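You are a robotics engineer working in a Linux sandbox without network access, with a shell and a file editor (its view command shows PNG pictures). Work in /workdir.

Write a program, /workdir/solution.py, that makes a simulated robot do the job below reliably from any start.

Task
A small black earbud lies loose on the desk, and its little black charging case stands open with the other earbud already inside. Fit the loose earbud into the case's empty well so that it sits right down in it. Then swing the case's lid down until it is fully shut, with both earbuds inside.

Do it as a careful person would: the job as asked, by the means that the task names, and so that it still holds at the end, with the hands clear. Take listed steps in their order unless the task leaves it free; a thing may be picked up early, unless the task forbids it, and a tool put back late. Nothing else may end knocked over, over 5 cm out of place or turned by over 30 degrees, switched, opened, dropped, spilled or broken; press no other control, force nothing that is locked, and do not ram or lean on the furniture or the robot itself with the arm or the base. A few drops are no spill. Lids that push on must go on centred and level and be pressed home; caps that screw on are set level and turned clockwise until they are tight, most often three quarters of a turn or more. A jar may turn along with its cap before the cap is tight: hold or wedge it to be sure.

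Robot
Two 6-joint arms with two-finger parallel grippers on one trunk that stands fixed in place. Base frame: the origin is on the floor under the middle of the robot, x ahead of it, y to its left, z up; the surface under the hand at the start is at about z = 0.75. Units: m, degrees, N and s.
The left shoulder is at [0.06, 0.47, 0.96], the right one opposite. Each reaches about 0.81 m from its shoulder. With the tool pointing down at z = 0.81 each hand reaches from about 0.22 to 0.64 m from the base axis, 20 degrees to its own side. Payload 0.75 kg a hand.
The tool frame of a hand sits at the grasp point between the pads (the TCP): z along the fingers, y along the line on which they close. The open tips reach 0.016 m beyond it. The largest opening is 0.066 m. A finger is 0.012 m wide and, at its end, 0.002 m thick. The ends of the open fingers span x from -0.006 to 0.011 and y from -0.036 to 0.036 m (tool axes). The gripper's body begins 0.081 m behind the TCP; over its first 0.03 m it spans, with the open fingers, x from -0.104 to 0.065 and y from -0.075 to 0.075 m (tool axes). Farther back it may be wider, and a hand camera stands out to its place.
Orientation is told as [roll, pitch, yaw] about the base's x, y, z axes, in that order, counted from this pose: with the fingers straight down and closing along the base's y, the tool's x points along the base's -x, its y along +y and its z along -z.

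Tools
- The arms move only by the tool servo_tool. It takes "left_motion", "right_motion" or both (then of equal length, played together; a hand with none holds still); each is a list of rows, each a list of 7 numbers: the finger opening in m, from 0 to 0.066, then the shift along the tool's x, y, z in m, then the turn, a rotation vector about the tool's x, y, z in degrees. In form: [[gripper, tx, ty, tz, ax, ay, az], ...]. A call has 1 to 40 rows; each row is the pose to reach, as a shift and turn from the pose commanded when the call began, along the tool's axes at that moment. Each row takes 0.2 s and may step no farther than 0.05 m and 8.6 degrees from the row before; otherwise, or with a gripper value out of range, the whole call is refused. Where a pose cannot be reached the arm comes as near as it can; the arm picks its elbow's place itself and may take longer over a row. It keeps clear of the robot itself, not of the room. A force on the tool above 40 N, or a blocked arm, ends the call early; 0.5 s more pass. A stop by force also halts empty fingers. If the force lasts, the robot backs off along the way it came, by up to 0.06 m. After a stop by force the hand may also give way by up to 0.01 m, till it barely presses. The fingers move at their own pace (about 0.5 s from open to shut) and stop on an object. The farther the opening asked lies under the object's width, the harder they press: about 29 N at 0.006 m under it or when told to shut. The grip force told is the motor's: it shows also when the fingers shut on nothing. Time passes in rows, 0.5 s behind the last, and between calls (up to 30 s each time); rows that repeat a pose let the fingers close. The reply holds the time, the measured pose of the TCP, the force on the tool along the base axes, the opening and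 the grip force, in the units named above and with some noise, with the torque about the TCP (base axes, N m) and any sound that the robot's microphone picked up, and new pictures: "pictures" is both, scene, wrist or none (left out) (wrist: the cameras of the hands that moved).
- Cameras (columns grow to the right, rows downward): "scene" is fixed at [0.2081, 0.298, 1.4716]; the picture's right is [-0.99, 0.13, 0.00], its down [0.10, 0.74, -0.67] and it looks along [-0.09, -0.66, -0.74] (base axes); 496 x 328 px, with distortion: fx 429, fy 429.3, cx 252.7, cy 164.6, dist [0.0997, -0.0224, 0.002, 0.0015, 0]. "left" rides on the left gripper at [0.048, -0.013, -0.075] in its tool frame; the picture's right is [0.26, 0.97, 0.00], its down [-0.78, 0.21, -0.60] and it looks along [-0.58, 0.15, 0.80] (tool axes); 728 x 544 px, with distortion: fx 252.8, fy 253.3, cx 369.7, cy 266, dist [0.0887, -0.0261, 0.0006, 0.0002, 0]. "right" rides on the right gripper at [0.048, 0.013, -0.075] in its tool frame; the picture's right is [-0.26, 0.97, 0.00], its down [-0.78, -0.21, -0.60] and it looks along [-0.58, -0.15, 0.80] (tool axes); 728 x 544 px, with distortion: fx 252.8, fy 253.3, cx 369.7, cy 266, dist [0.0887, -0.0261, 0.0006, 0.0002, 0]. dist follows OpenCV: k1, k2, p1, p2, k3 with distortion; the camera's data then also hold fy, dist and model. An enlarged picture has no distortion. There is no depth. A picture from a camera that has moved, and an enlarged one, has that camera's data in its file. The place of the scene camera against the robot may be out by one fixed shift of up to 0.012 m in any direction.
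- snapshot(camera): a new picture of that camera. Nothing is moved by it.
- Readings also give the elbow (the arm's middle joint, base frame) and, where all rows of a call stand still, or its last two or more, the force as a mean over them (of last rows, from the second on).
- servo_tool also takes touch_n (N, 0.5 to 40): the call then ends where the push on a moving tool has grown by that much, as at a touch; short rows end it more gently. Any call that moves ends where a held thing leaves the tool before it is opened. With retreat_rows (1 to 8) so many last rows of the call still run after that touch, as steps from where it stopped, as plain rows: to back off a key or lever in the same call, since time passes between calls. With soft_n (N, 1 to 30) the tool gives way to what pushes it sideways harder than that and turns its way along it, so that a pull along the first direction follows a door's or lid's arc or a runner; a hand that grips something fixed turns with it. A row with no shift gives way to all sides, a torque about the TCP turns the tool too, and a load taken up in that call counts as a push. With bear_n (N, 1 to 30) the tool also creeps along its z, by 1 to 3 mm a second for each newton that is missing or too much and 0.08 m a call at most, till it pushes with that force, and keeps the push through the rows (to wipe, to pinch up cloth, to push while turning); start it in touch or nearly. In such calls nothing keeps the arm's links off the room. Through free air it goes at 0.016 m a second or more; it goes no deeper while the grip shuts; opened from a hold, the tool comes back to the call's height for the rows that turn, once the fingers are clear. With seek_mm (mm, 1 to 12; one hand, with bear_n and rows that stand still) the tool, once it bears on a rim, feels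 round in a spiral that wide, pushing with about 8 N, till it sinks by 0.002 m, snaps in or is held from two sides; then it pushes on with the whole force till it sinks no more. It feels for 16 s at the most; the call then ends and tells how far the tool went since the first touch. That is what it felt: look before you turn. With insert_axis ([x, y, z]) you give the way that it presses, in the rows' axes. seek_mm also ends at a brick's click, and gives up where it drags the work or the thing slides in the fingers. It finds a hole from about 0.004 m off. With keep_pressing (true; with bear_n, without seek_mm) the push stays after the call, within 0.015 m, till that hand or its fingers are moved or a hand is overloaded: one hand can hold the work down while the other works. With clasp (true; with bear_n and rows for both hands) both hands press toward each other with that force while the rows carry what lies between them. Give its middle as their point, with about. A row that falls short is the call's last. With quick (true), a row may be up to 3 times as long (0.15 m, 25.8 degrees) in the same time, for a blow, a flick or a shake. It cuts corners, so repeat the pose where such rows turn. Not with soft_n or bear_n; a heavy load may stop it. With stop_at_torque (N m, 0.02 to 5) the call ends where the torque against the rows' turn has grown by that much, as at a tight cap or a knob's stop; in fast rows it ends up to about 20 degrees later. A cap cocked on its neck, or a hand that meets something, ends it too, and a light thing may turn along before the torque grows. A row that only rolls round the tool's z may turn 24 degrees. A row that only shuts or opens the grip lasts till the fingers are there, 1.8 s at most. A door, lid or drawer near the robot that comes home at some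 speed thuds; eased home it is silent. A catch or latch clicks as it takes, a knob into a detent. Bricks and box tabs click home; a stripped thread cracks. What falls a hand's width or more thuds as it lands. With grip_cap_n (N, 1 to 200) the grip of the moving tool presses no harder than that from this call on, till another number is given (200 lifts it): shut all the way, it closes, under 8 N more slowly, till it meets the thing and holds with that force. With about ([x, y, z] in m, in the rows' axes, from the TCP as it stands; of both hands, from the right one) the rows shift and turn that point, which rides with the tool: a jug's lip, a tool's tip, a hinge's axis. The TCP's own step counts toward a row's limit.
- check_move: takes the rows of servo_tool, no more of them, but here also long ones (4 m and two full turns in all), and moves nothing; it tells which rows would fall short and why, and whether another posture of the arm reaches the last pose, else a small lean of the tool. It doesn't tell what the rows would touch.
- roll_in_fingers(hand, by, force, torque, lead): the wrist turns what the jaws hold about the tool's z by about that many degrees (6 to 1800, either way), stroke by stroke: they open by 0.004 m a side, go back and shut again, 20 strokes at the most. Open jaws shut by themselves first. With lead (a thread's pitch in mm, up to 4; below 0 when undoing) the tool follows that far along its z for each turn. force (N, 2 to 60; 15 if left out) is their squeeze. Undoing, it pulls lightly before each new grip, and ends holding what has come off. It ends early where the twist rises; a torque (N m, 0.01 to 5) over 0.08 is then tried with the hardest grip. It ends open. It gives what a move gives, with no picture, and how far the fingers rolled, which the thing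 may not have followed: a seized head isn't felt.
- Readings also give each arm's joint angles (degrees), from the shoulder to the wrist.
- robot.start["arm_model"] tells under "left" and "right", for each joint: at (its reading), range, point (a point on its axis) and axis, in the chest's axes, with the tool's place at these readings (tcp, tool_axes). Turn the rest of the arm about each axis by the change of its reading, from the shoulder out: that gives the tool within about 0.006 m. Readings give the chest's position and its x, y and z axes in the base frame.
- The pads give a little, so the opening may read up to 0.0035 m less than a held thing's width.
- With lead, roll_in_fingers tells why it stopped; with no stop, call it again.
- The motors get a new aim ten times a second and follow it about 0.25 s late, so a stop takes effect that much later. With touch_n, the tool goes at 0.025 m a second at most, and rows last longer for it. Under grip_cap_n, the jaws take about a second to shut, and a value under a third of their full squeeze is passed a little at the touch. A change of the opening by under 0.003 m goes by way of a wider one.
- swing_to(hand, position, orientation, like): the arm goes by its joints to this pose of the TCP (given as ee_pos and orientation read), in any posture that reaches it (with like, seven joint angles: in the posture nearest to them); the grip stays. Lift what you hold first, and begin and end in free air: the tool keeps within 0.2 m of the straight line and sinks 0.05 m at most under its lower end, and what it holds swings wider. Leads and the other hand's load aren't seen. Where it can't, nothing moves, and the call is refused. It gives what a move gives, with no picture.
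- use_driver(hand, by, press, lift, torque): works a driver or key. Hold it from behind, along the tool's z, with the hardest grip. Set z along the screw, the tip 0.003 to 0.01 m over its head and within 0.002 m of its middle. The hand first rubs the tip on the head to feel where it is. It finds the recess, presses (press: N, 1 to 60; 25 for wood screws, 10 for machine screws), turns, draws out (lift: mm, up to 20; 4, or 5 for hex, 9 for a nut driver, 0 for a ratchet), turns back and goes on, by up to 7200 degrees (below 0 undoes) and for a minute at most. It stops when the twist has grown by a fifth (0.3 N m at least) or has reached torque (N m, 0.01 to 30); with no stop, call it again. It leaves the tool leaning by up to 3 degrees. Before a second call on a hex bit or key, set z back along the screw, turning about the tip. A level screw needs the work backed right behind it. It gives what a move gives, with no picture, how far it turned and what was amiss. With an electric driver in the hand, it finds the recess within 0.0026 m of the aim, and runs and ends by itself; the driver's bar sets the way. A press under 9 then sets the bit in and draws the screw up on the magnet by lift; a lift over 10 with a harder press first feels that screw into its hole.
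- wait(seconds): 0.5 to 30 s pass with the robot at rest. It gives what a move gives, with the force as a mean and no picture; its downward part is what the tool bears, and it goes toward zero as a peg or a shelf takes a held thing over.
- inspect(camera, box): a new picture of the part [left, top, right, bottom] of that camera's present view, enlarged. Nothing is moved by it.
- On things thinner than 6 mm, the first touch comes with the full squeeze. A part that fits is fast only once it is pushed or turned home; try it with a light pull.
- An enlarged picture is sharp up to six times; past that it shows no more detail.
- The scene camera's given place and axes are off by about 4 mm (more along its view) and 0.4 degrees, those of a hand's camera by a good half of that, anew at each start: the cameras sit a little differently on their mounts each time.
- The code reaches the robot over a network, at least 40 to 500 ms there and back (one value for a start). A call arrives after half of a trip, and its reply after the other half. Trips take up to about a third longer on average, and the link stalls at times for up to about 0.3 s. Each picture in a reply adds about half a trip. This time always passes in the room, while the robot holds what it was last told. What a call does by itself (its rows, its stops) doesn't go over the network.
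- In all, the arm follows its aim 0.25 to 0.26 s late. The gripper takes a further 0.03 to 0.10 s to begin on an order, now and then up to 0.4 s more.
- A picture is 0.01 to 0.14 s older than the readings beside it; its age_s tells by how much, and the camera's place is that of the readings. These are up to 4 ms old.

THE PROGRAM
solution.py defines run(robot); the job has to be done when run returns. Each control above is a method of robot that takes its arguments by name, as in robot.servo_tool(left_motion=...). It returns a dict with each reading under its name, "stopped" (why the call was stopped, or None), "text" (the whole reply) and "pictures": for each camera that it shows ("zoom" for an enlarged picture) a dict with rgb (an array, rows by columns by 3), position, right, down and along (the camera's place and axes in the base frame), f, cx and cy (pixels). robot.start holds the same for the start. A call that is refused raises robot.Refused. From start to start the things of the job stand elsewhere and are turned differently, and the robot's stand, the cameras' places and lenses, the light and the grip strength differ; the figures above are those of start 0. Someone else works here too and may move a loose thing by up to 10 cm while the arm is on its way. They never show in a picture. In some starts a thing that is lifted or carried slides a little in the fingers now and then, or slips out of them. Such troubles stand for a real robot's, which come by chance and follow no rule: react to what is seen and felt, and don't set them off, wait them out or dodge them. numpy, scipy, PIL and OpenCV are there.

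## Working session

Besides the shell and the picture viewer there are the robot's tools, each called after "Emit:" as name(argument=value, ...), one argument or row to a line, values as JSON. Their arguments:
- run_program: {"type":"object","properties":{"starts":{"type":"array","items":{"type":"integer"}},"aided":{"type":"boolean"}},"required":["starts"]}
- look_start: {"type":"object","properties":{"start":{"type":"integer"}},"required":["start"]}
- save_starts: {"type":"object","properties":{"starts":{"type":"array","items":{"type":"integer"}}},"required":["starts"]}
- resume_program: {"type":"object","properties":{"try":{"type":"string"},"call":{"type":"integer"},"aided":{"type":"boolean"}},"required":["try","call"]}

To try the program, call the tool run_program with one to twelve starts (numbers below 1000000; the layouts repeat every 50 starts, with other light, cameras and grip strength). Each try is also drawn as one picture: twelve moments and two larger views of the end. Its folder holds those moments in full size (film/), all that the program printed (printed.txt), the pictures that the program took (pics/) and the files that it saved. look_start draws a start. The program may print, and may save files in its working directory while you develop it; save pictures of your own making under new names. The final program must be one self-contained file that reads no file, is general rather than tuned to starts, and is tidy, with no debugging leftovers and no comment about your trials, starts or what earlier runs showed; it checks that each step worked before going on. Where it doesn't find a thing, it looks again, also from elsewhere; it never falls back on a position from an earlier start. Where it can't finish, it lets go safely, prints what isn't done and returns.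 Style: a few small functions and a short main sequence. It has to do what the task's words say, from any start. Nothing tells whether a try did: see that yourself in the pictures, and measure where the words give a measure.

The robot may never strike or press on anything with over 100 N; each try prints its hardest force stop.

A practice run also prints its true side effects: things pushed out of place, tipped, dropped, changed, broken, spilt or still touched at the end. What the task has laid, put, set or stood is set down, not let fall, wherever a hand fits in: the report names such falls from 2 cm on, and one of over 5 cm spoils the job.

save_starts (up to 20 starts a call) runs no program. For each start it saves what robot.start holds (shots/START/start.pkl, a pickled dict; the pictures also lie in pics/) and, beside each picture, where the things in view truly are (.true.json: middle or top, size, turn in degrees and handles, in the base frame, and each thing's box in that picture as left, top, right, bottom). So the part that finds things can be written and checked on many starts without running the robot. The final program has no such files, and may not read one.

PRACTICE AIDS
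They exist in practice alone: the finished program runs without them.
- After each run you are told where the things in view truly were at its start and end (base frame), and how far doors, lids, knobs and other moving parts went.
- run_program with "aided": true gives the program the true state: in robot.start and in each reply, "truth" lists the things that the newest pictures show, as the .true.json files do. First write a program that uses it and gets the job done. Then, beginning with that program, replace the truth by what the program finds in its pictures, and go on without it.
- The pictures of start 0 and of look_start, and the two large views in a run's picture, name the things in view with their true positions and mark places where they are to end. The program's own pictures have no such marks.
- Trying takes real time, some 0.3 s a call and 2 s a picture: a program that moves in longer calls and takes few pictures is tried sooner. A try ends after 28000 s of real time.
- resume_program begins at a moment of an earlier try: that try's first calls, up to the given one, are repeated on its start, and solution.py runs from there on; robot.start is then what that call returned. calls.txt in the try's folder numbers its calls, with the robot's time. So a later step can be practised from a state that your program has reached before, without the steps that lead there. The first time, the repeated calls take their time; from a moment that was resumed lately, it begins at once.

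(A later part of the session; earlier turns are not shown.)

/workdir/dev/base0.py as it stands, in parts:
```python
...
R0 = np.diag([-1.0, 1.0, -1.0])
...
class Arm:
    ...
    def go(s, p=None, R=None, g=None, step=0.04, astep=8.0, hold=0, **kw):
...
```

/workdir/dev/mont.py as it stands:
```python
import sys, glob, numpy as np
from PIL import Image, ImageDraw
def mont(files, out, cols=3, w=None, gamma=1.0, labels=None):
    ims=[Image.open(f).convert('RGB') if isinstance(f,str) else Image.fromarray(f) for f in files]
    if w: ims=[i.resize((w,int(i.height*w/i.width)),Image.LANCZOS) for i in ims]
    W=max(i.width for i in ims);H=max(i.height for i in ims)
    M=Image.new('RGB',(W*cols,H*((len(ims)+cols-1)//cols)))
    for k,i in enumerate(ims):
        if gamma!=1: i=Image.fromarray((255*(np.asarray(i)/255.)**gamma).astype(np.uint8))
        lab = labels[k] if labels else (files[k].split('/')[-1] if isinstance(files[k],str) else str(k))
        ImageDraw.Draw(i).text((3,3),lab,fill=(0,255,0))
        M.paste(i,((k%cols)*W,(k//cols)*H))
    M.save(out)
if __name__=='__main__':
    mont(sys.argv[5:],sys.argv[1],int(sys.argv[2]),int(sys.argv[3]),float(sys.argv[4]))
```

View /workdir/pics/case.png

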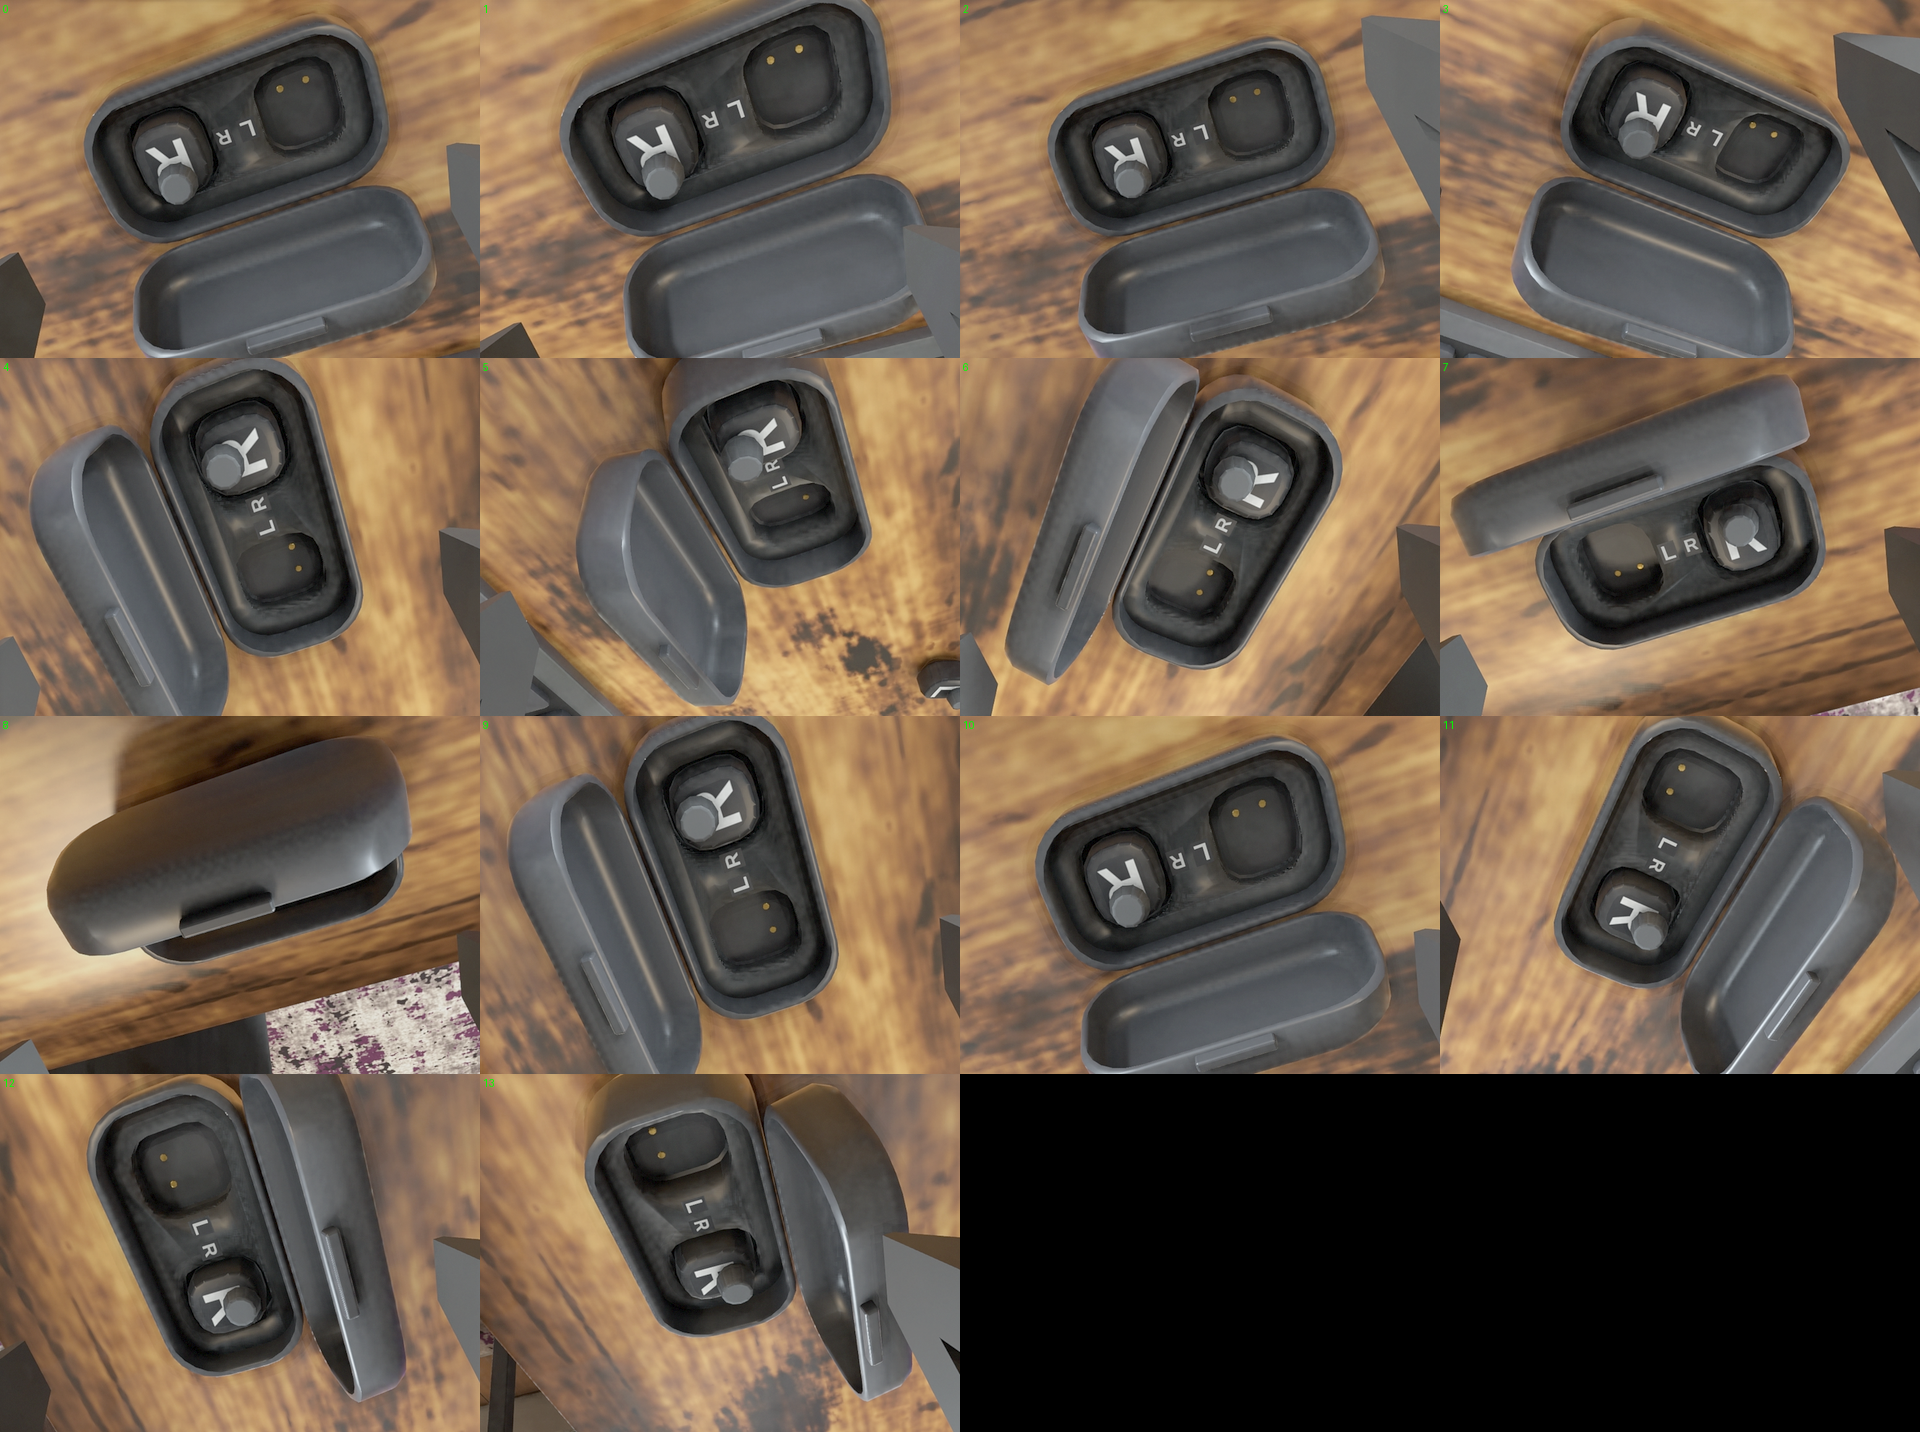

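View /workdir/pics/bud.png

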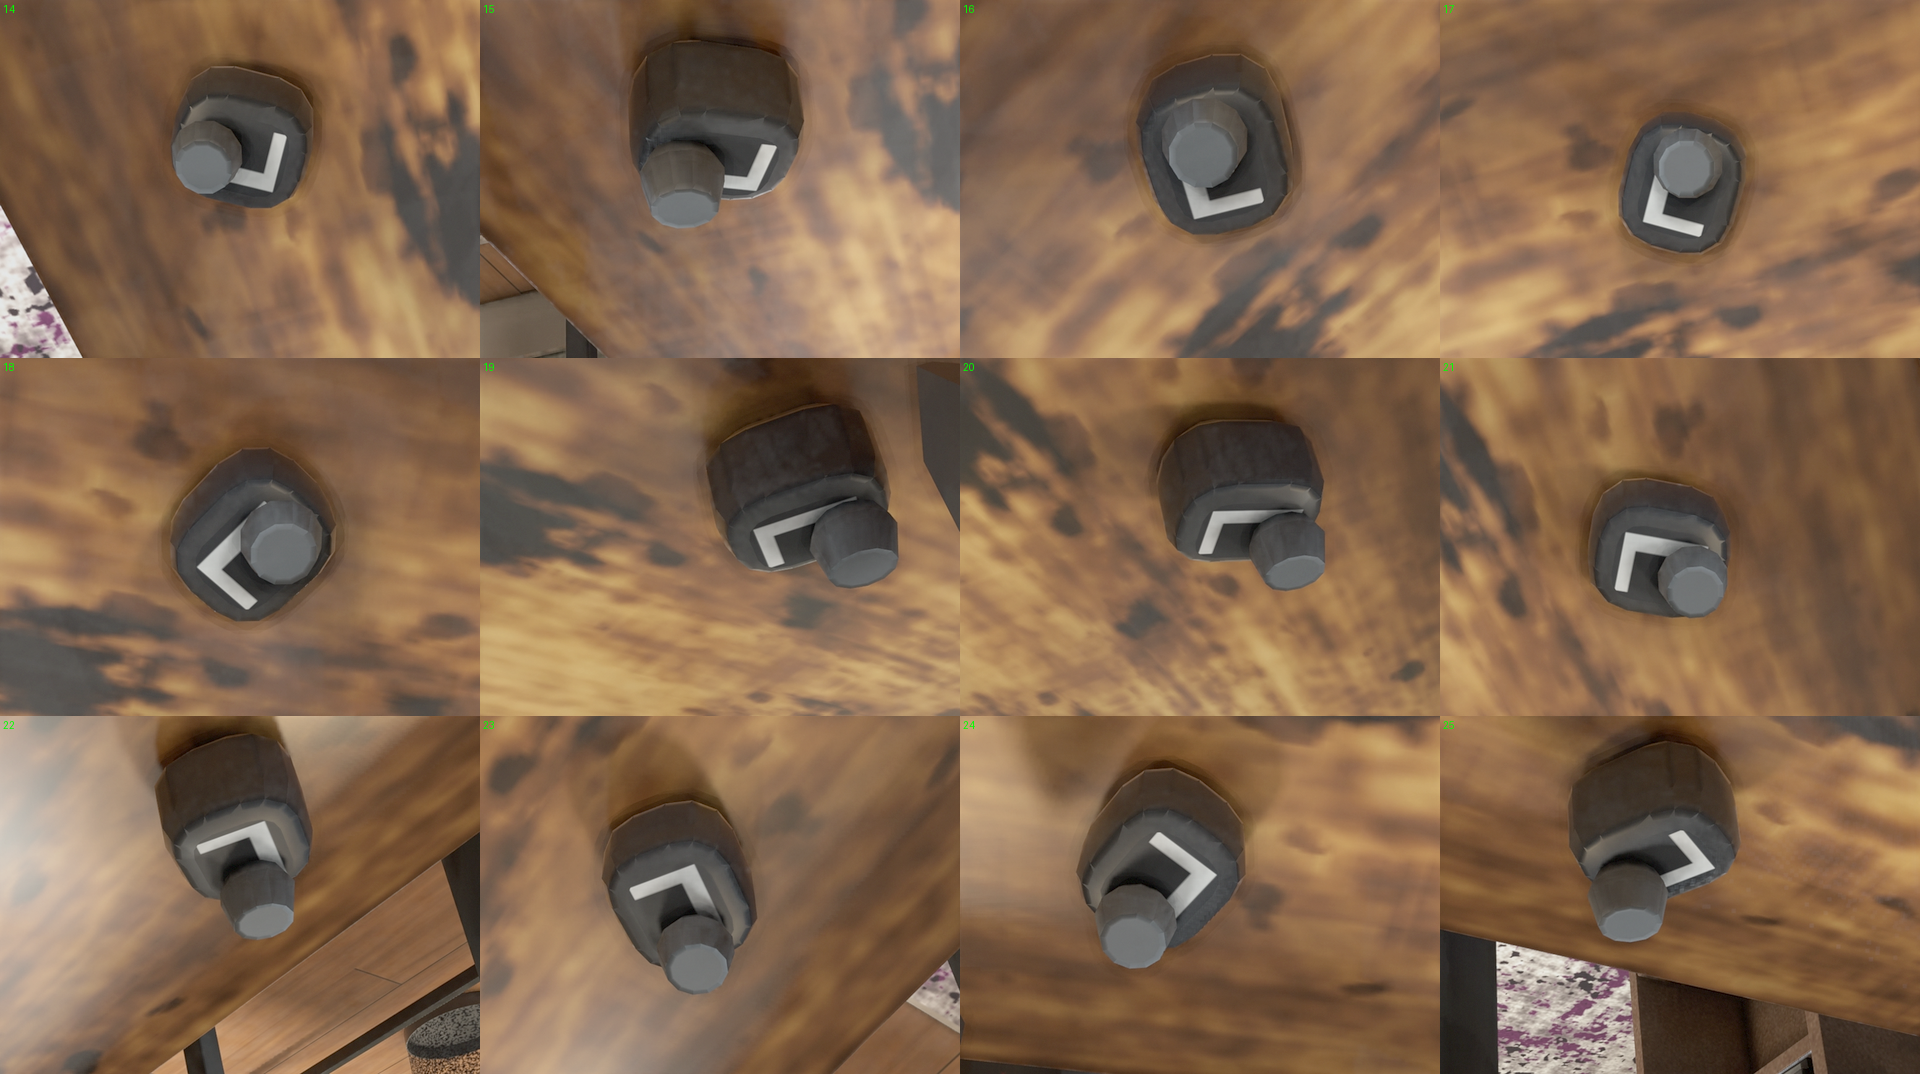

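View /workdir/pics/finger.png

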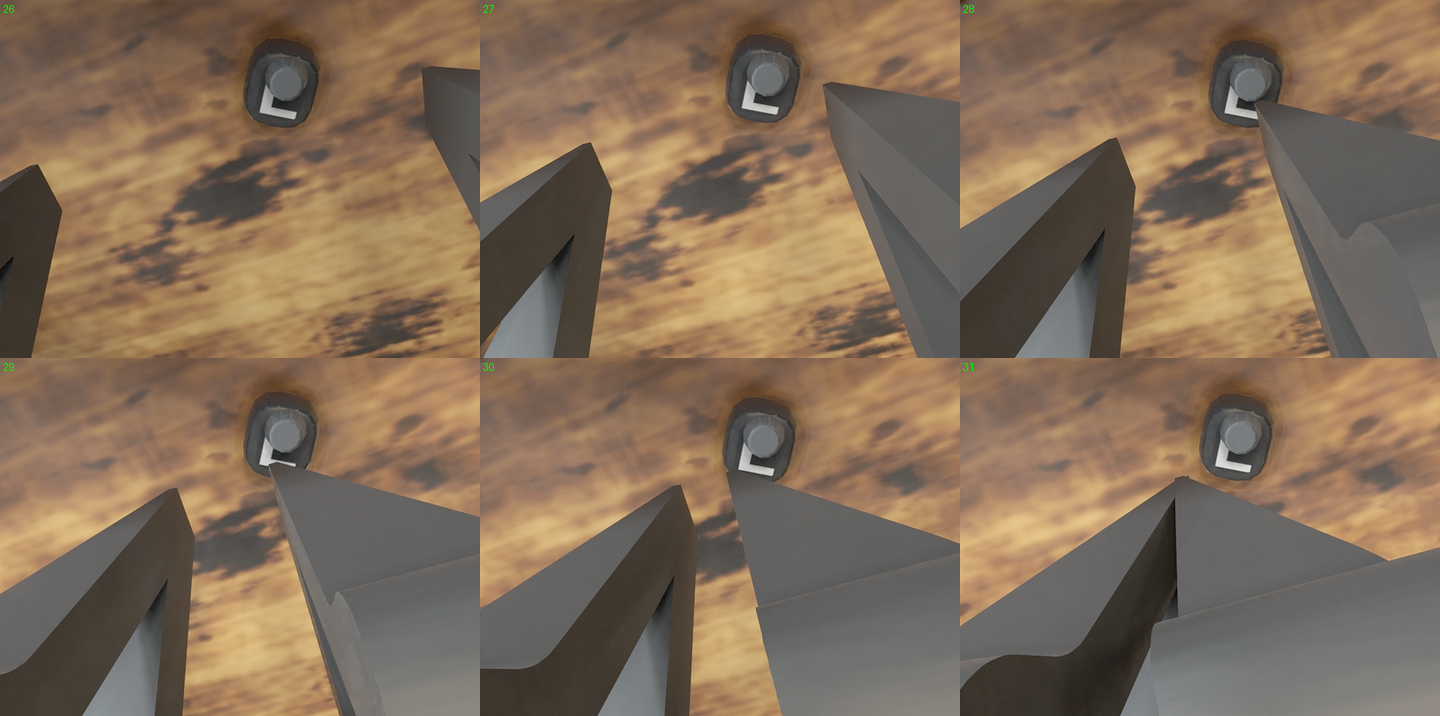

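```bash
cd /workdir; cat > dev/ba.py <<'E'
import pickle,sys,numpy as np,cv2
from scipy.spatial.transform import Rotation as Rot
from scipy.optimize import least_squares
from scipy.sparse import lil_matrix
def camR(p):
    M=np.stack([p['right'],p['down'],p['along']],1); U,_,V=np.linalg.svd(M); return U@V
def proj(p,C,R,P):
    d=(P-C)@R; x=d[...,0]/d[...,2]; y=d[...,1]/d[...,2]
    if p.get('dist') is not None:
        k1,k2,p1,p2,k3=p['dist']; r2=x*x+y*y; k=1+k1*r2+k2*r2*r2
        x,y=x*k+2*p1*x*y+p2*(r2+2*x*x), y*k+p1*(r2+2*y*y)+2*p2*x*y
    return np.stack([p['f']*x+p['cx'],p.get('fy',p['f'])*y+p['cy']],-1), d[...,2]
def ortho(p,C,R,x0,y0,nx,ny,s,z=0.75):
    X,Y=np.meshgrid(x0+s*np.arange(nx),y0+s*np.arange(ny),indexing='ij')
    P=np.stack([X,Y,np.full_like(X,z)],-1)
    uv,d=proj(p,C,R,P); dd=(P-C)@R
    bad=(d<0.01)|(np.hypot(dd[...,0],dd[...,1])>1.75*d); uv[bad]=-100
    im=cv2.remap(p['rgb'],uv[...,0].astype('f4'),uv[...,1].astype('f4'),cv2.INTER_LINEAR)
    return im
def solve(pics,x0=0.2,y0=-0.3,nx=400,ny=1050,s=0.0004,poses=None,verbose=True):
    n=len(pics); P0=[(p['position'],camR(p)) for p in pics]; poses=poses or P0
    sift=cv2.SIFT_create(1500,contrastThreshold=0.015)
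    for it in range(2):
        F=[]
        for p,(C,R) in zip(pics,poses):
            im=ortho(p,C,R,x0,y0,nx,ny,s); f=im.astype(int)
            m=((f[...,0]-f[...,2])>0.25*f[...,0]+3).astype('u1'); m=cv2.morphologyEx(m,cv2.MORPH_CLOSE,np.ones((15,15))); m=cv2.erode(m,np.ones((7,7)))
            k,d=sift.detectAndCompute(cv2.cvtColor(im,cv2.COLOR_RGB2GRAY),m)
            xy=np.array([q.pt[::-1] for q in k]).reshape(-1,2)*s+[x0,y0]; W=np.c_[xy,np.full(len(xy),.75)]
            ray=(W-C)@R; F.append((xy,d,ray/np.linalg.norm(ray,axis=1,keepdims=True),np.linalg.norm(W-C,axis=1)))
        bf=cv2.BFMatcher(); I=[];J=[];A=[];B=[];Wt=[]
        for i in range(n):
            for j in range(i+1,n):
                if len(F[i][0])<5 or len(F[j][0])<5: continue
                mm=[(a.queryIdx,a.trainIdx) for a,b in bf.knnMatch(F[i][1],F[j][1],k=2) if a.distance<0.8*b.distance]
                mm=np.array([m for m in mm if np.linalg.norm(F[i][0][m[0]]-F[j][0][m[1]])<(0.03 if it==0 else 0.002)])
                if len(mm)<12: continue
                H,ok=cv2.findHomography(F[i][0][mm[:,0]]*1000,F[j][0][mm[:,1]]*1000,cv2.RANSAC,0.6)
                if H is None or ok.sum()<12: continue
                mm=mm[ok[:,0]>0]; mm=mm[np.random.permutation(len(mm))[:60]]
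                I+=[i]*len(mm);J+=[j]*len(mm);A.append(F[i][2][mm[:,0]]);B.append(F[j][2][mm[:,1]]);Wt.append(0.15**2/np.maximum(0.12,np.maximum(F[i][3][mm[:,0]],F[j][3][mm[:,1]]))**2)
        I=np.array(I);J=np.array(J);A=np.vstack(A);B=np.vstack(B);Wt=np.concatenate(Wt)
        C0=np.array([c for c,_ in P0]);R0=np.array([r for _,r in P0])
        def un(x):
            x=x.reshape(n,6); return C0+x[:,:3]*1e-3, Rot.from_rotvec(x[:,3:]*1e-2).as_matrix()@R0
        def res(x):
            C,R=un(x)
            def hit(I,A):
                d=np.einsum('nij,nj->ni',R[I],A); return C[I,:2]+d[:,:2]*((0.75-C[I,2])/d[:,2])[:,None]
            h=(C[I,2]+C[J,2]-1.5)/(C0[I,2]+C0[J,2]-1.5)
            return np.r_[((hit(I,A)-hit(J,B))*(Wt/h)[:,None]).ravel()/0.0002,x/8]
        S=lil_matrix((2*len(I)+6*n,6*n))
        for k in range(6):
            for e in (0,1):
                S[2*np.arange(len(I))+e,6*I+k]=1;S[2*np.arange(len(I))+e,6*J+k]=1
        S[2*len(I)+np.arange(6*n),np.arange(6*n)]=1
        x=np.zeros(6*n)
        from scipy.optimize._numdiff import approx_derivative
        for _ in range(8):
            r=res(x);Jm=approx_derivative(res,x,sparsity=S,abs_step=1e-4,method='2-point').tocsr(); w=1/(1+r*r/4); w[-6*n:]=1
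            x-=np.linalg.solve((Jm.T@Jm.multiply(w[:,None])).toarray(),Jm.T@(w*r))
        if verbose: print(len(I),'matches; med res mm',np.median(np.abs(res(x)[:2*len(I)]))*0.2)
        C,R=un(x); poses=list(zip(C,R))
    return poses
if __name__=='__main__':
    L=pickle.load(open(sys.argv[1]+'/log.pkl','rb')); pics=[l['full'] for l in L]
    poses=solve(pics); pickle.dump(poses,open(sys.argv[1]+'/poses.pkl','wb'))
    np.set_printoptions(precision=1,suppress=True,linewidth=200)
    for k,(l,(C,R)) in enumerate(zip(L,poses)):
        p=l['full'];dR=R@camR(p).T; tcp=np.array(l['read']['right_ee_pos'])
        print(k,'cam',(C-p['position'])*1e3,'tcp',(C+dR@(tcp-p['position'])-tcp)*1e3,'rot',Rot.from_matrix(dR).as_rotvec(degrees=True),'ori',l['read']['right_orientation'],'cmd-read',(l['cmd'][0]-tcp)*1e3)
E
time python3 dev/ba.py runs/006_start2
```

```text
28018 matches; med res mm 0.03951407118178296
28325 matches; med res mm 0.03834738956648589
0 cam [3.5 3.9 1.6] tcp [ 0.   4.2 -0.6] rot [ 1.2  2.4 -1.7] ori [0.4, -0.6, 0.1] cmd-read [-2.8 -1.2 -5.1]
1 cam [3.6 2.3 0.5] tcp [ 0.7  1.4 -2.2] rot [ 1.2  2.2 -2. ] ori [-1.5, -14.7, 0.2] cmd-read [-1.1  2.3  7.8]
2 cam [4.5 5.6 2.9] tcp [0.6 6.6 1.6] rot [ 1.1  2.4 -1.5] ori [-0.4, 14.5, 0.0] cmd-read [ 0.3  1.8 -1.5]
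3 cam [1.9 4.5 1.1] tcp [-0.1  4.6  0. ] rot [ 1.1  2.1 -1.9] ori [-0.4, 1.3, 44.3] cmd-read [-1.6  2.2  7.8]
4 cam [-1.2  2.6 -1.2] tcp [-2.7  4.  -0.5] rot [ 1.3  2.2 -1.6] ori [-0.3, 0.2, 89.9] cmd-read [ 0.4  1.7 -0.8]
5 cam [4.2 4.3 0.5] tcp [5.  5.3 2.2] rot [ 1.7  2.1 -2. ] ori [0.6, -24.4, 90.0] cmd-read [-0.4  0.   4.8]
6 cam [-1.1  0.3 -2.4] tcp [-2.7  2.8 -0.3] rot [ 1.5  2.2 -1.6] ori [-0.1, 0.2, 134.4] cmd-read [-1.6  1.9 -0.6]
7 cam [ 0.8 -2.  -2.8] tcp [-1.7  1.4 -0.5] rot [ 1.6  2.2 -1.7] ori [0.4, 0.3, -180.0] cmd-read [-1.   1.8 -0.5]
8 cam [0.1 3.4 0. ] tcp [-1.4  6.4  3.3] rot [ 1.6  2.2 -1.3] ori [0.3, -24.6, -179.9] cmd-read [ 0.8  1.8 -1.8]
9 cam [-1.2  2.9 -1.3] tcp [-3.   4.5 -0.6] rot [ 1.4  2.2 -1.5] ori [0.3, 0.9, 90.2] cmd-read [-1.3  1.5  9.4]
10 cam [3.1 4.5 1.4] tcp [-0.5  5.1 -0.9] rot [ 1.3  2.4 -1.5] ori [-1.0, 0.3, 0.4] cmd-read [-0.5  1.9  8.6]
11 cam [4.8 1.2 1.6] tcp [ 0.3  2.1 -0.3] rot [ 1.2  2.5 -1.6] ori [0.8, -0.2, -44.8] cmd-read [-3.8 -0.7 -5. ]
12 cam [5.4 0.2 0.3] tcp [ 0.9  2.5 -0.3] rot [ 1.4  2.4 -1.6] ori [0.0, -0.5, -89.3] cmd-read [-0.4 -0.8  4.4]
13 cam [ 0.2 -1.4 -0.2] tcp [-3.2 -0.1 -1.1] rot [ 1.2  2.3 -1.2] ori [0.2, -25.0, -90.1] cmd-read [-0.4  2.1 -0.2]
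14 cam [ 0.8 -4.6  1.1] tcp [-4.1 -2.9  1. ] rot [ 1.   3.  -1.2] ori [0.5, 0.0, -90.0] cmd-read [-5.  -2.4 -5. ]
15 cam [-3.4 -4.4  1.5] tcp [-5.4 -3.8  0.9] rot [ 0.9  2.7 -0.1] ori [0.6, -30.2, -90.5] cmd-read [-3.1  1.1  0.6]
16 cam [ 0.6 -1.2  3.5] tcp [-3.9 -0.9  1.4] rot [ 0.8  2.8 -1.3] ori [-1.9, -1.1, -29.9] cmd-read [-0.1  4.2 16.2]
17 cam [-0.4  1.2  4.9] tcp [-4.9  1.9  3.5] rot [ 0.8  2.9 -1. ] ori [-0.3, 14.6, 0.0] cmd-read [-1.2  1.2  0.2]
18 cam [-2.4  0.   3.5] tcp [-5.8 -0.   1.5] rot [ 0.7  2.7 -1.3] ori [-1.4, 1.5, 29.7] cmd-read [-1.7  4.6 16.5]
19 cam [ 0.8 -2.4  2.1] tcp [ 0.9 -3.7  0.8] rot [ 0.8  2.3 -2.1] ori [-0.7, -26.5, 56.4] cmd-read [-2.4  4.7 13.3]
20 cam [-0.7 -0.8  2.4] tcp [-0.2 -0.4  3.1] rot [ 1.   2.7 -1.9] ori [1.5, -27.4, 87.5] cmd-read [1.3 3.5 6.5]
21 cam [-4.8 -2.   1.3] tcp [-7.4 -1.1  1.4] rot [ 0.9  2.7 -1.2] ori [1.0, 1.6, 88.4] cmd-read [-2.3  1.4 -0.6]
22 cam [-3.3 -0.3  2.9] tcp [-4.   1.7  6.7] rot [ 1.1  2.7 -1.2] ori [1.9, -29.5, 145.6] cmd-read [-0.9  1.3 -0.8]
23 cam [-4.9 -4.8 -0.3] tcp [-7.5 -2.7  1.9] rot [ 1.   2.5 -1.3] ori [4.2, 0.5, 146.5] cmd-read [-0.6  8.6 18.4]
24 cam [-2.1 -6.2 -0.6] tcp [-5.8 -3.5  1.5] rot [ 1.1  2.7 -1.3] ori [2.3, -3.1, -152.1] cmd-read [-1.4  6.5 15.7]
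25 cam [-4.  -3.1  2. ] tcp [-5.8 -2.5  4.2] rot [1.  2.7 0.1] ori [0.9, -29.9, -133.2] cmd-read [-1.6  1.9 -0.8]
26 cam [-0.5 -0.4  3.4] tcp [-4.7 -0.3  1. ] rot [ 0.8  2.9 -1.2] ori [-1.9, -0.1, -2.6] cmd-read [ 0.3  5.8 13.6]
27 cam [-0.9 -0.6  3.4] tcp [-5.  -0.5  1. ] rot [ 0.8  2.8 -1.2] ori [-1.8, 0.0, -3.2] cmd-read [ 0.5  5.5 12.7]
28 cam [-0.8 -0.7  3.6] tcp [-5.  -0.5  1.1] rot [ 0.8  2.9 -1.2] ori [-2.0, 0.0, -3.0] cmd-read [ 0.8  5.7 11.7]
29 cam [-0.7 -0.7  3.5] tcp [-4.8 -0.5  1. ] rot [ 0.8  2.8 -1.2] ori [-1.9, -0.2, -2.9] cmd-read [ 0.   5.3 10.6]
30 cam [-1.1 -0.7  3.4] tcp [-5.2 -0.6  0.9] rot [ 0.8  2.8 -1.2] ori [-1.7, 0.0, -2.9] cmd-read [ 0.7  4.7 10.2]
31 cam [-0.7 -0.6  3.4] tcp [-4.9 -0.4  0.9] rot [ 0.8  2.9 -1.2] ori [-1.6, 0.0, -2.9] cmd-read [0.2 4.4 9.5]
real	2m3.585s
user	2m20.096s
sys	0m4.705s
```

```bash
cd /workdir; cat > dev/meas1.py <<'E'
import pickle,sys,numpy as np,cv2
sys.path.insert(0,'dev')
from ba import *
from mont import mont
L=pickle.load(open('runs/006_start2/log.pkl','rb')); poses=pickle.load(open('runs/006_start2/poses.pkl','rb'))
def stack(I,c,half,z,s=0.00005):
    n=int(2*half[0]/s);m=int(2*half[1]/s)
    return np.array([ortho(L[k]['zoom'],*poses[k],c[0]-half[0],c[1]-half[1],n,m,s,z) for k in I])
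if __name__=='__main__':
    ims=[];lab=[]
    for z in [0.750,0.752,0.756,0.760,0.761,0.762,0.763,0.768]:
        ims.append(np.median(stack(range(14,26),(0.247,-0.014),(.012,.012),z),0).astype('u1'));lab.append(str(z))
    mont(ims,'pics/m.png',4,None,0.7,lab)
    ims=[];lab=[]
    for z in [0.754,0.758,0.760,0.762,0.766,0.769]:
        ims.append(np.median(stack([0,1,2,3,4,6,9,10,11,12],(0.28,-0.146),(.02,.04),z,0.0001),0).astype('u1'));lab.append(str(z))
    mont(ims,'pics/m2.png',2,None,0.6,lab)
E
python3 dev/meas1.py
```

```text
(no output)
```

View /workdir/pics/m.png

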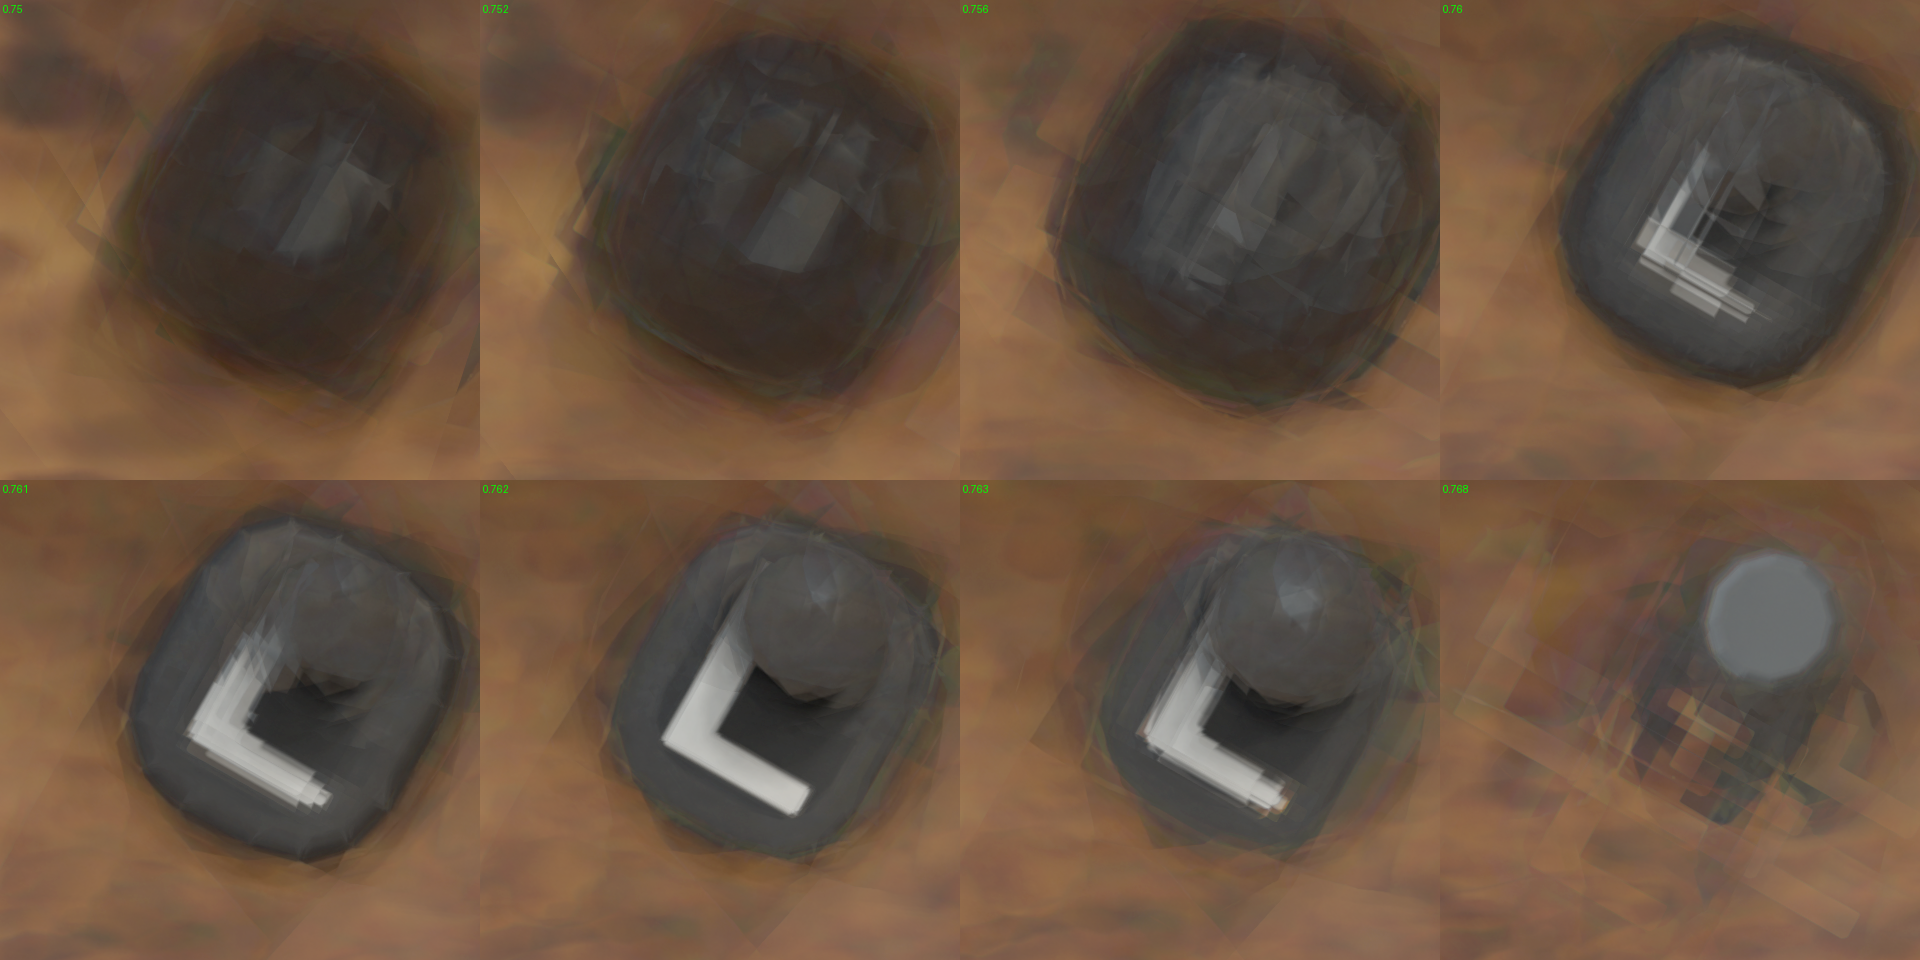

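View /workdir/pics/m2.png

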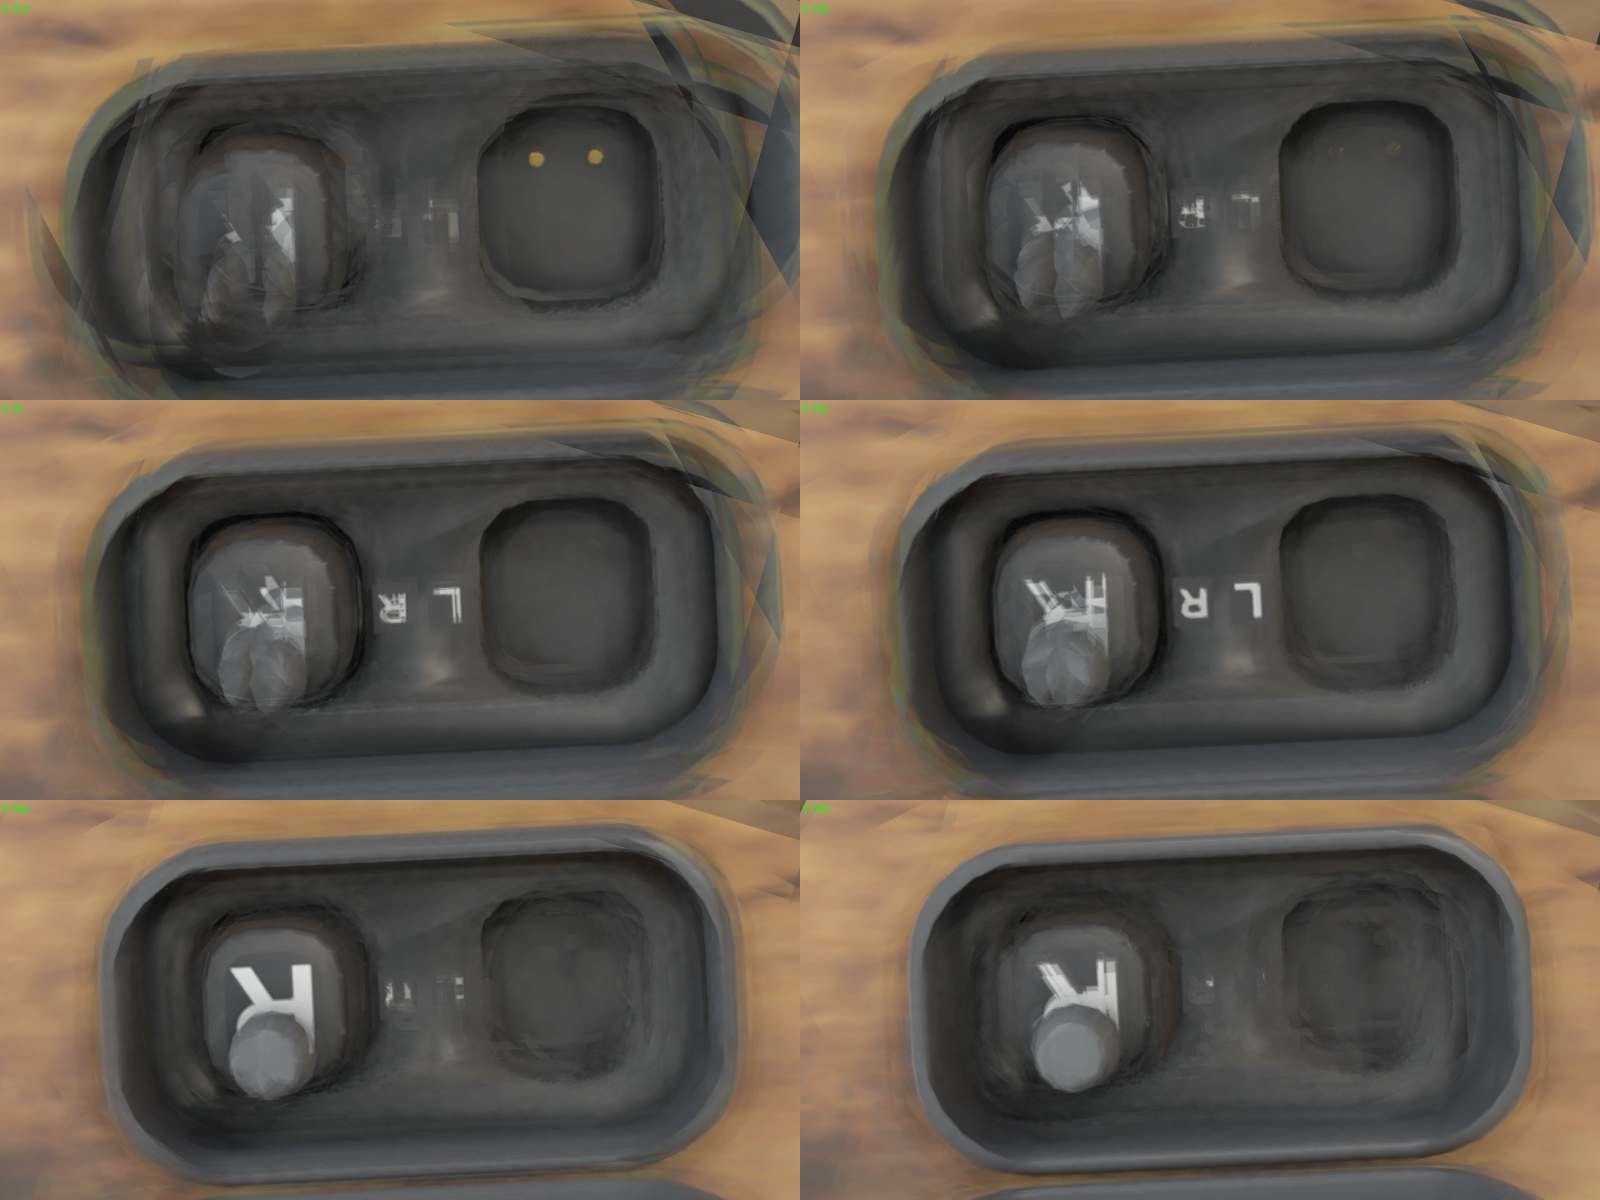

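```bash
cd /workdir; cat > dev/e3.py <<'E'
def run(robot):
    L = Arm(robot,'left'); A = Arm(robot,'right')
    L.go([0.3,0.25,1.0])
    log=[]
    def rec(tag): log.append(dict(tag=tag,read={k:v for k,v in A.last.items() if k not in('pictures','truth','text')},cmd=(A.p.copy(),A.R.copy())))
    rng=np.random.default_rng(0)
    A.go([0.28,-0.13,0.92], R0); rec('go')
    for c in [np.array([0.28,-0.13,0.85]),np.array([0.28,0.0,0.83])]:
        A.go(c,R0); rec('go')
        for ax in range(3):
            for sgn in (1,-1):
                for k in range(8):
                    A.go(A.p+sgn*0.003*np.eye(3)[ax]); rec('step')
                for k in range(4):
                    A.last=robot.wait(seconds=[0.5,1,2,4][k]); rec('wait')
        for k in range(30):
            A.go(c+rng.normal(size=3)*0.008, Rot.from_rotvec(rng.normal(size=3)*1.5,degrees=True).as_matrix()@R0); rec('rand')
    pickle.dump((log,robot.start['arm_model']),open('log.pkl','wb'))
E
cat dev/base0.py dev/e3.py > solution.py
```

```text
(no output)
```

Emit:
run_program(
  starts=[2,5],
  aided=true,
)

```text
start 2: the program ran to its end; ended at 244 s after 208 calls; force stops 0; side effects: none; picture: runs/007_start2/film.png
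truly, at the start (base frame, m): left earbud middle [0.251, -0.013, 0.759], turned 58.0 degrees; left earbud well top [0.28, -0.135, 0.754], turned -88.0 degrees; earbud case lid middle [0.309, -0.15, 0.784], turned to 105.0 degrees (shut 0.0, open 105.0); keyboard right alt key middle [0.389, -0.01, 0.759], slid to -0.0 (shut 0.0, open 0.002); keyboard menu key middle [0.387, -0.038, 0.759], slid to -0.0 (shut 0.0, open 0.002); keyboard right control key middle [0.386, -0.066, 0.759], slid to -0.0 (shut 0.0, open 0.002); keyboard slash key middle [0.407, -0.021, 0.759], slid to -0.0 (shut 0.0, open 0.002); keyboard dot key middle [0.408, -0.002, 0.759], slid to -0.0 (shut 0.0, open 0.002); keyboard right shift key middle [0.405, -0.055, 0.759], slid to -0.0 (shut 0.0, open 0.002); keyboard comma key middle [0.409, 0.016, 0.759], slid to -0.0 (shut 0.0, open 0.002); keyboard left arrow key middle [0.384, -0.093, 0.759], slid to -0.0 (shut 0.0, open 0.002); keyboard space key middle [0.393, 0.064, 0.759], slid to -0.0 (shut 0.0, open 0.002); keyboard m key middle [0.41, 0.035, 0.759], slid to -0.0 (shut 0.0, open 0.002); left monitor power button middle [0.493, -0.266, 1.101], slid to -0.0 (shut 0.0, open 0.002); keyboard down arrow key middle [0.383, -0.112, 0.759], slid to -0.0 (shut 0.0, open 0.002); keyboard semicolon key middle [0.426, -0.012, 0.759], slid to -0.0 (shut 0.0, open 0.002)
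truly, at the end (base frame, m): left earbud middle [0.335, -0.054, 0.759], turned 59.0 degrees; left earbud well top [0.28, -0.135, 0.754], turned -88.0 degrees; earbud case lid middle [0.309, -0.15, 0.784], turned to 105.0 degrees (shut 0.0, open 105.0); keyboard right alt key middle [0.389, -0.01, 0.759], slid to -0.0 (shut 0.0, open 0.002); keyboard menu key middle [0.387, -0.038, 0.759], slid to -0.0 (shut 0.0, open 0.002); keyboard right control key middle [0.386, -0.066, 0.759], slid to -0.0 (shut 0.0, open 0.002); keyboard slash key middle [0.407, -0.021, 0.759], slid to -0.0 (shut 0.0, open 0.002); keyboard dot key middle [0.408, -0.002, 0.759], slid to -0.0 (shut 0.0, open 0.002); keyboard comma key middle [0.409, 0.016, 0.759], slid to -0.0 (shut 0.0, open 0.002); keyboard right shift key middle [0.405, -0.055, 0.759], slid to -0.0 (shut 0.0, open 0.002); keyboard space key middle [0.393, 0.064, 0.759], slid to -0.0 (shut 0.0, open 0.002); keyboard m key middle [0.41, 0.035, 0.759], slid to -0.0 (shut 0.0, open 0.002); keyboard left arrow key middle [0.384, -0.093, 0.759], slid to -0.0 (shut 0.0, open 0.002); keyboard n key middle [0.411, 0.053, 0.759], slid to -0.0 (shut 0.0, open 0.002); keyboard semicolon key middle [0.426, -0.012, 0.759], slid to -0.0 (shut 0.0, open 0.002); keyboard quote key middle [0.425, -0.031, 0.759], slid to -0.0 (shut 0.0, open 0.002)
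truly, parts that move: earbud case lid turns from 0 (shut) to 105 (open) degrees: 105 at the start, 105 to 105 on the way, 105 at the end; keyboard right alt key slides from 0 (shut) to 2 (open) mm: -0 at the start, -0 to -0 on the way, -0 at the end; keyboard menu key slides from 0 (shut) to 2 (open) mm: -0 at the start, -0 to -0 on the way, -0 at the end; keyboard right control key slides from 0 (shut) to 2 (open) mm: -0 at the start, -0 to -0 on the way, -0 at the end; keyboard slash key slides from 0 (shut) to 2 (open) mm: -0 at the start, -0 to -0 on the way, -0 at the end; keyboard dot key slides from 0 (shut) to 2 (open) mm: -0 at the start, -0 to -0 on the way, -0 at the end; keyboard right shift key slides from 0 (shut) to 2 (open) mm: -0 at the start, -0 to -0 on the way, -0 at the end; keyboard comma key slides from 0 (shut) to 2 (open) mm: -0 at the start, -0 to -0 on the way, -0 at the end

start 5: the program ran to its end; ended at 268 s after 208 calls; force stops 0; side effects: none; picture: runs/007_start5/film.png
truly, at the start (base frame, m): left earbud middle [0.262, 0.078, 0.759], turned 175.0 degrees; left earbud well top [0.28, -0.135, 0.754], turned -88.0 degrees; earbud case lid middle [0.309, -0.15, 0.784], turned to 105.0 degrees (shut 0.0, open 105.0); keyboard keypad enter key middle [0.387, -0.209, 0.759], slid to -0.0 (shut 0.0, open 0.002); right earbud middle [0.28, -0.165, 0.763], turned -90.0 degrees; keyboard keypad dot key middle [0.379, -0.19, 0.759], slid to -0.0 (shut 0.0, open 0.002); keyboard keypad three key middle [0.397, -0.191, 0.759], slid to -0.0 (shut 0.0, open 0.002); earbud case middle [0.28, -0.15, 0.759], turned -90.0 degrees; keyboard keypad plus key middle [0.424, -0.211, 0.759], slid to -0.0 (shut 0.0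, open 0.002); keyboard keypad zero key middle [0.38, -0.163, 0.759], slid to -0.0 (shut 0.0, open 0.002); keyboard keypad six key middle [0.416, -0.192, 0.759], slid to -0.0 (shut 0.0, open 0.002); keyboard keypad two key middle [0.398, -0.173, 0.759], slid to -0.0 (shut 0.0, open 0.002); upper mouse button middle [0.474, -0.408, 0.813], slid to -0.0 (shut 0.0, open 0.001); keyboard keypad five key middle [0.417, -0.174, 0.759], slid to -0.0 (shut 0.0, open 0.002); keyboard keypad nine key middle [0.434, -0.193, 0.759], slid to -0.0 (shut 0.0, open 0.002); keyboard keypad one key middle [0.399, -0.154, 0.759], slid to -0.0 (shut 0.0, open 0.002)
truly, at the end (base frame, m): left earbud middle [0.262, 0.078, 0.759], turned 175.0 degrees; left earbud well top [0.28, -0.135, 0.754], turned -88.0 degrees; earbud case lid middle [0.309, -0.15, 0.784], turned to 105.0 degrees (shut 0.0, open 105.0); keyboard right alt key middle [0.389, -0.01, 0.759], slid to -0.0 (shut 0.0, open 0.002); keyboard menu key middle [0.387, -0.038, 0.759], slid to -0.0 (shut 0.0, open 0.002); keyboard right control key middle [0.386, -0.066, 0.759], slid to -0.0 (shut 0.0, open 0.002); keyboard dot key middle [0.408, -0.002, 0.759], slid to -0.0 (shut 0.0, open 0.002); keyboard slash key middle [0.407, -0.021, 0.759], slid to -0.0 (shut 0.0, open 0.002); keyboard comma key middle [0.409, 0.016, 0.759], slid to -0.0 (shut 0.0, open 0.002); keyboard space key middle [0.393, 0.064, 0.759], slid to -0.0 (shut 0.0, open 0.002); keyboard right shift key middle [0.405, -0.055, 0.759], slid to -0.0 (shut 0.0, open 0.002); keyboard m key middle [0.41, 0.035, 0.759], slid to -0.0 (shut 0.0, open 0.002); keyboard left arrow key middle [0.384, -0.093, 0.759], slid to -0.0 (shut 0.0, open 0.002); keyboard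 n key middle [0.411, 0.053, 0.759], slid to -0.0 (shut 0.0, open 0.002); keyboard semicolon key middle [0.426, -0.012, 0.759], slid to -0.0 (shut 0.0, open 0.002); keyboard l key middle [0.427, 0.006, 0.759], slid to -0.0 (shut 0.0, open 0.002)
truly, parts that move: earbud case lid turns from 0 (shut) to 105 (open) degrees: 105 at the start, 105 to 105 on the way, 105 at the end; keyboard keypad enter key slides from 0 (shut) to 2 (open) mm: -0 at the start, -0 to -0 on the way, -0 at the end; keyboard keypad dot key slides from 0 (shut) to 2 (open) mm: -0 at the start, -0 to -0 on the way, -0 at the end; keyboard keypad three key slides from 0 (shut) to 2 (open) mm: -0 at the start, -0 to -0 on the way, -0 at the end; keyboard keypad plus key slides from 0 (shut) to 2 (open) mm: -0 at the start, -0 to -0 on the way, -0 at the end; keyboard keypad zero key slides from 0 (shut) to 2 (open) mm: -0 at the start, -0 to -0 on the way, -0 at the end; keyboard keypad six key slides from 0 (shut) to 2 (open) mm: -0 at the start, -0 to -0 on the way, -0 at the end; keyboard keypad two key slides from 0 (shut) to 2 (open) mm: -0 at the start, -0 to -0 on the way, -0 at the end
```

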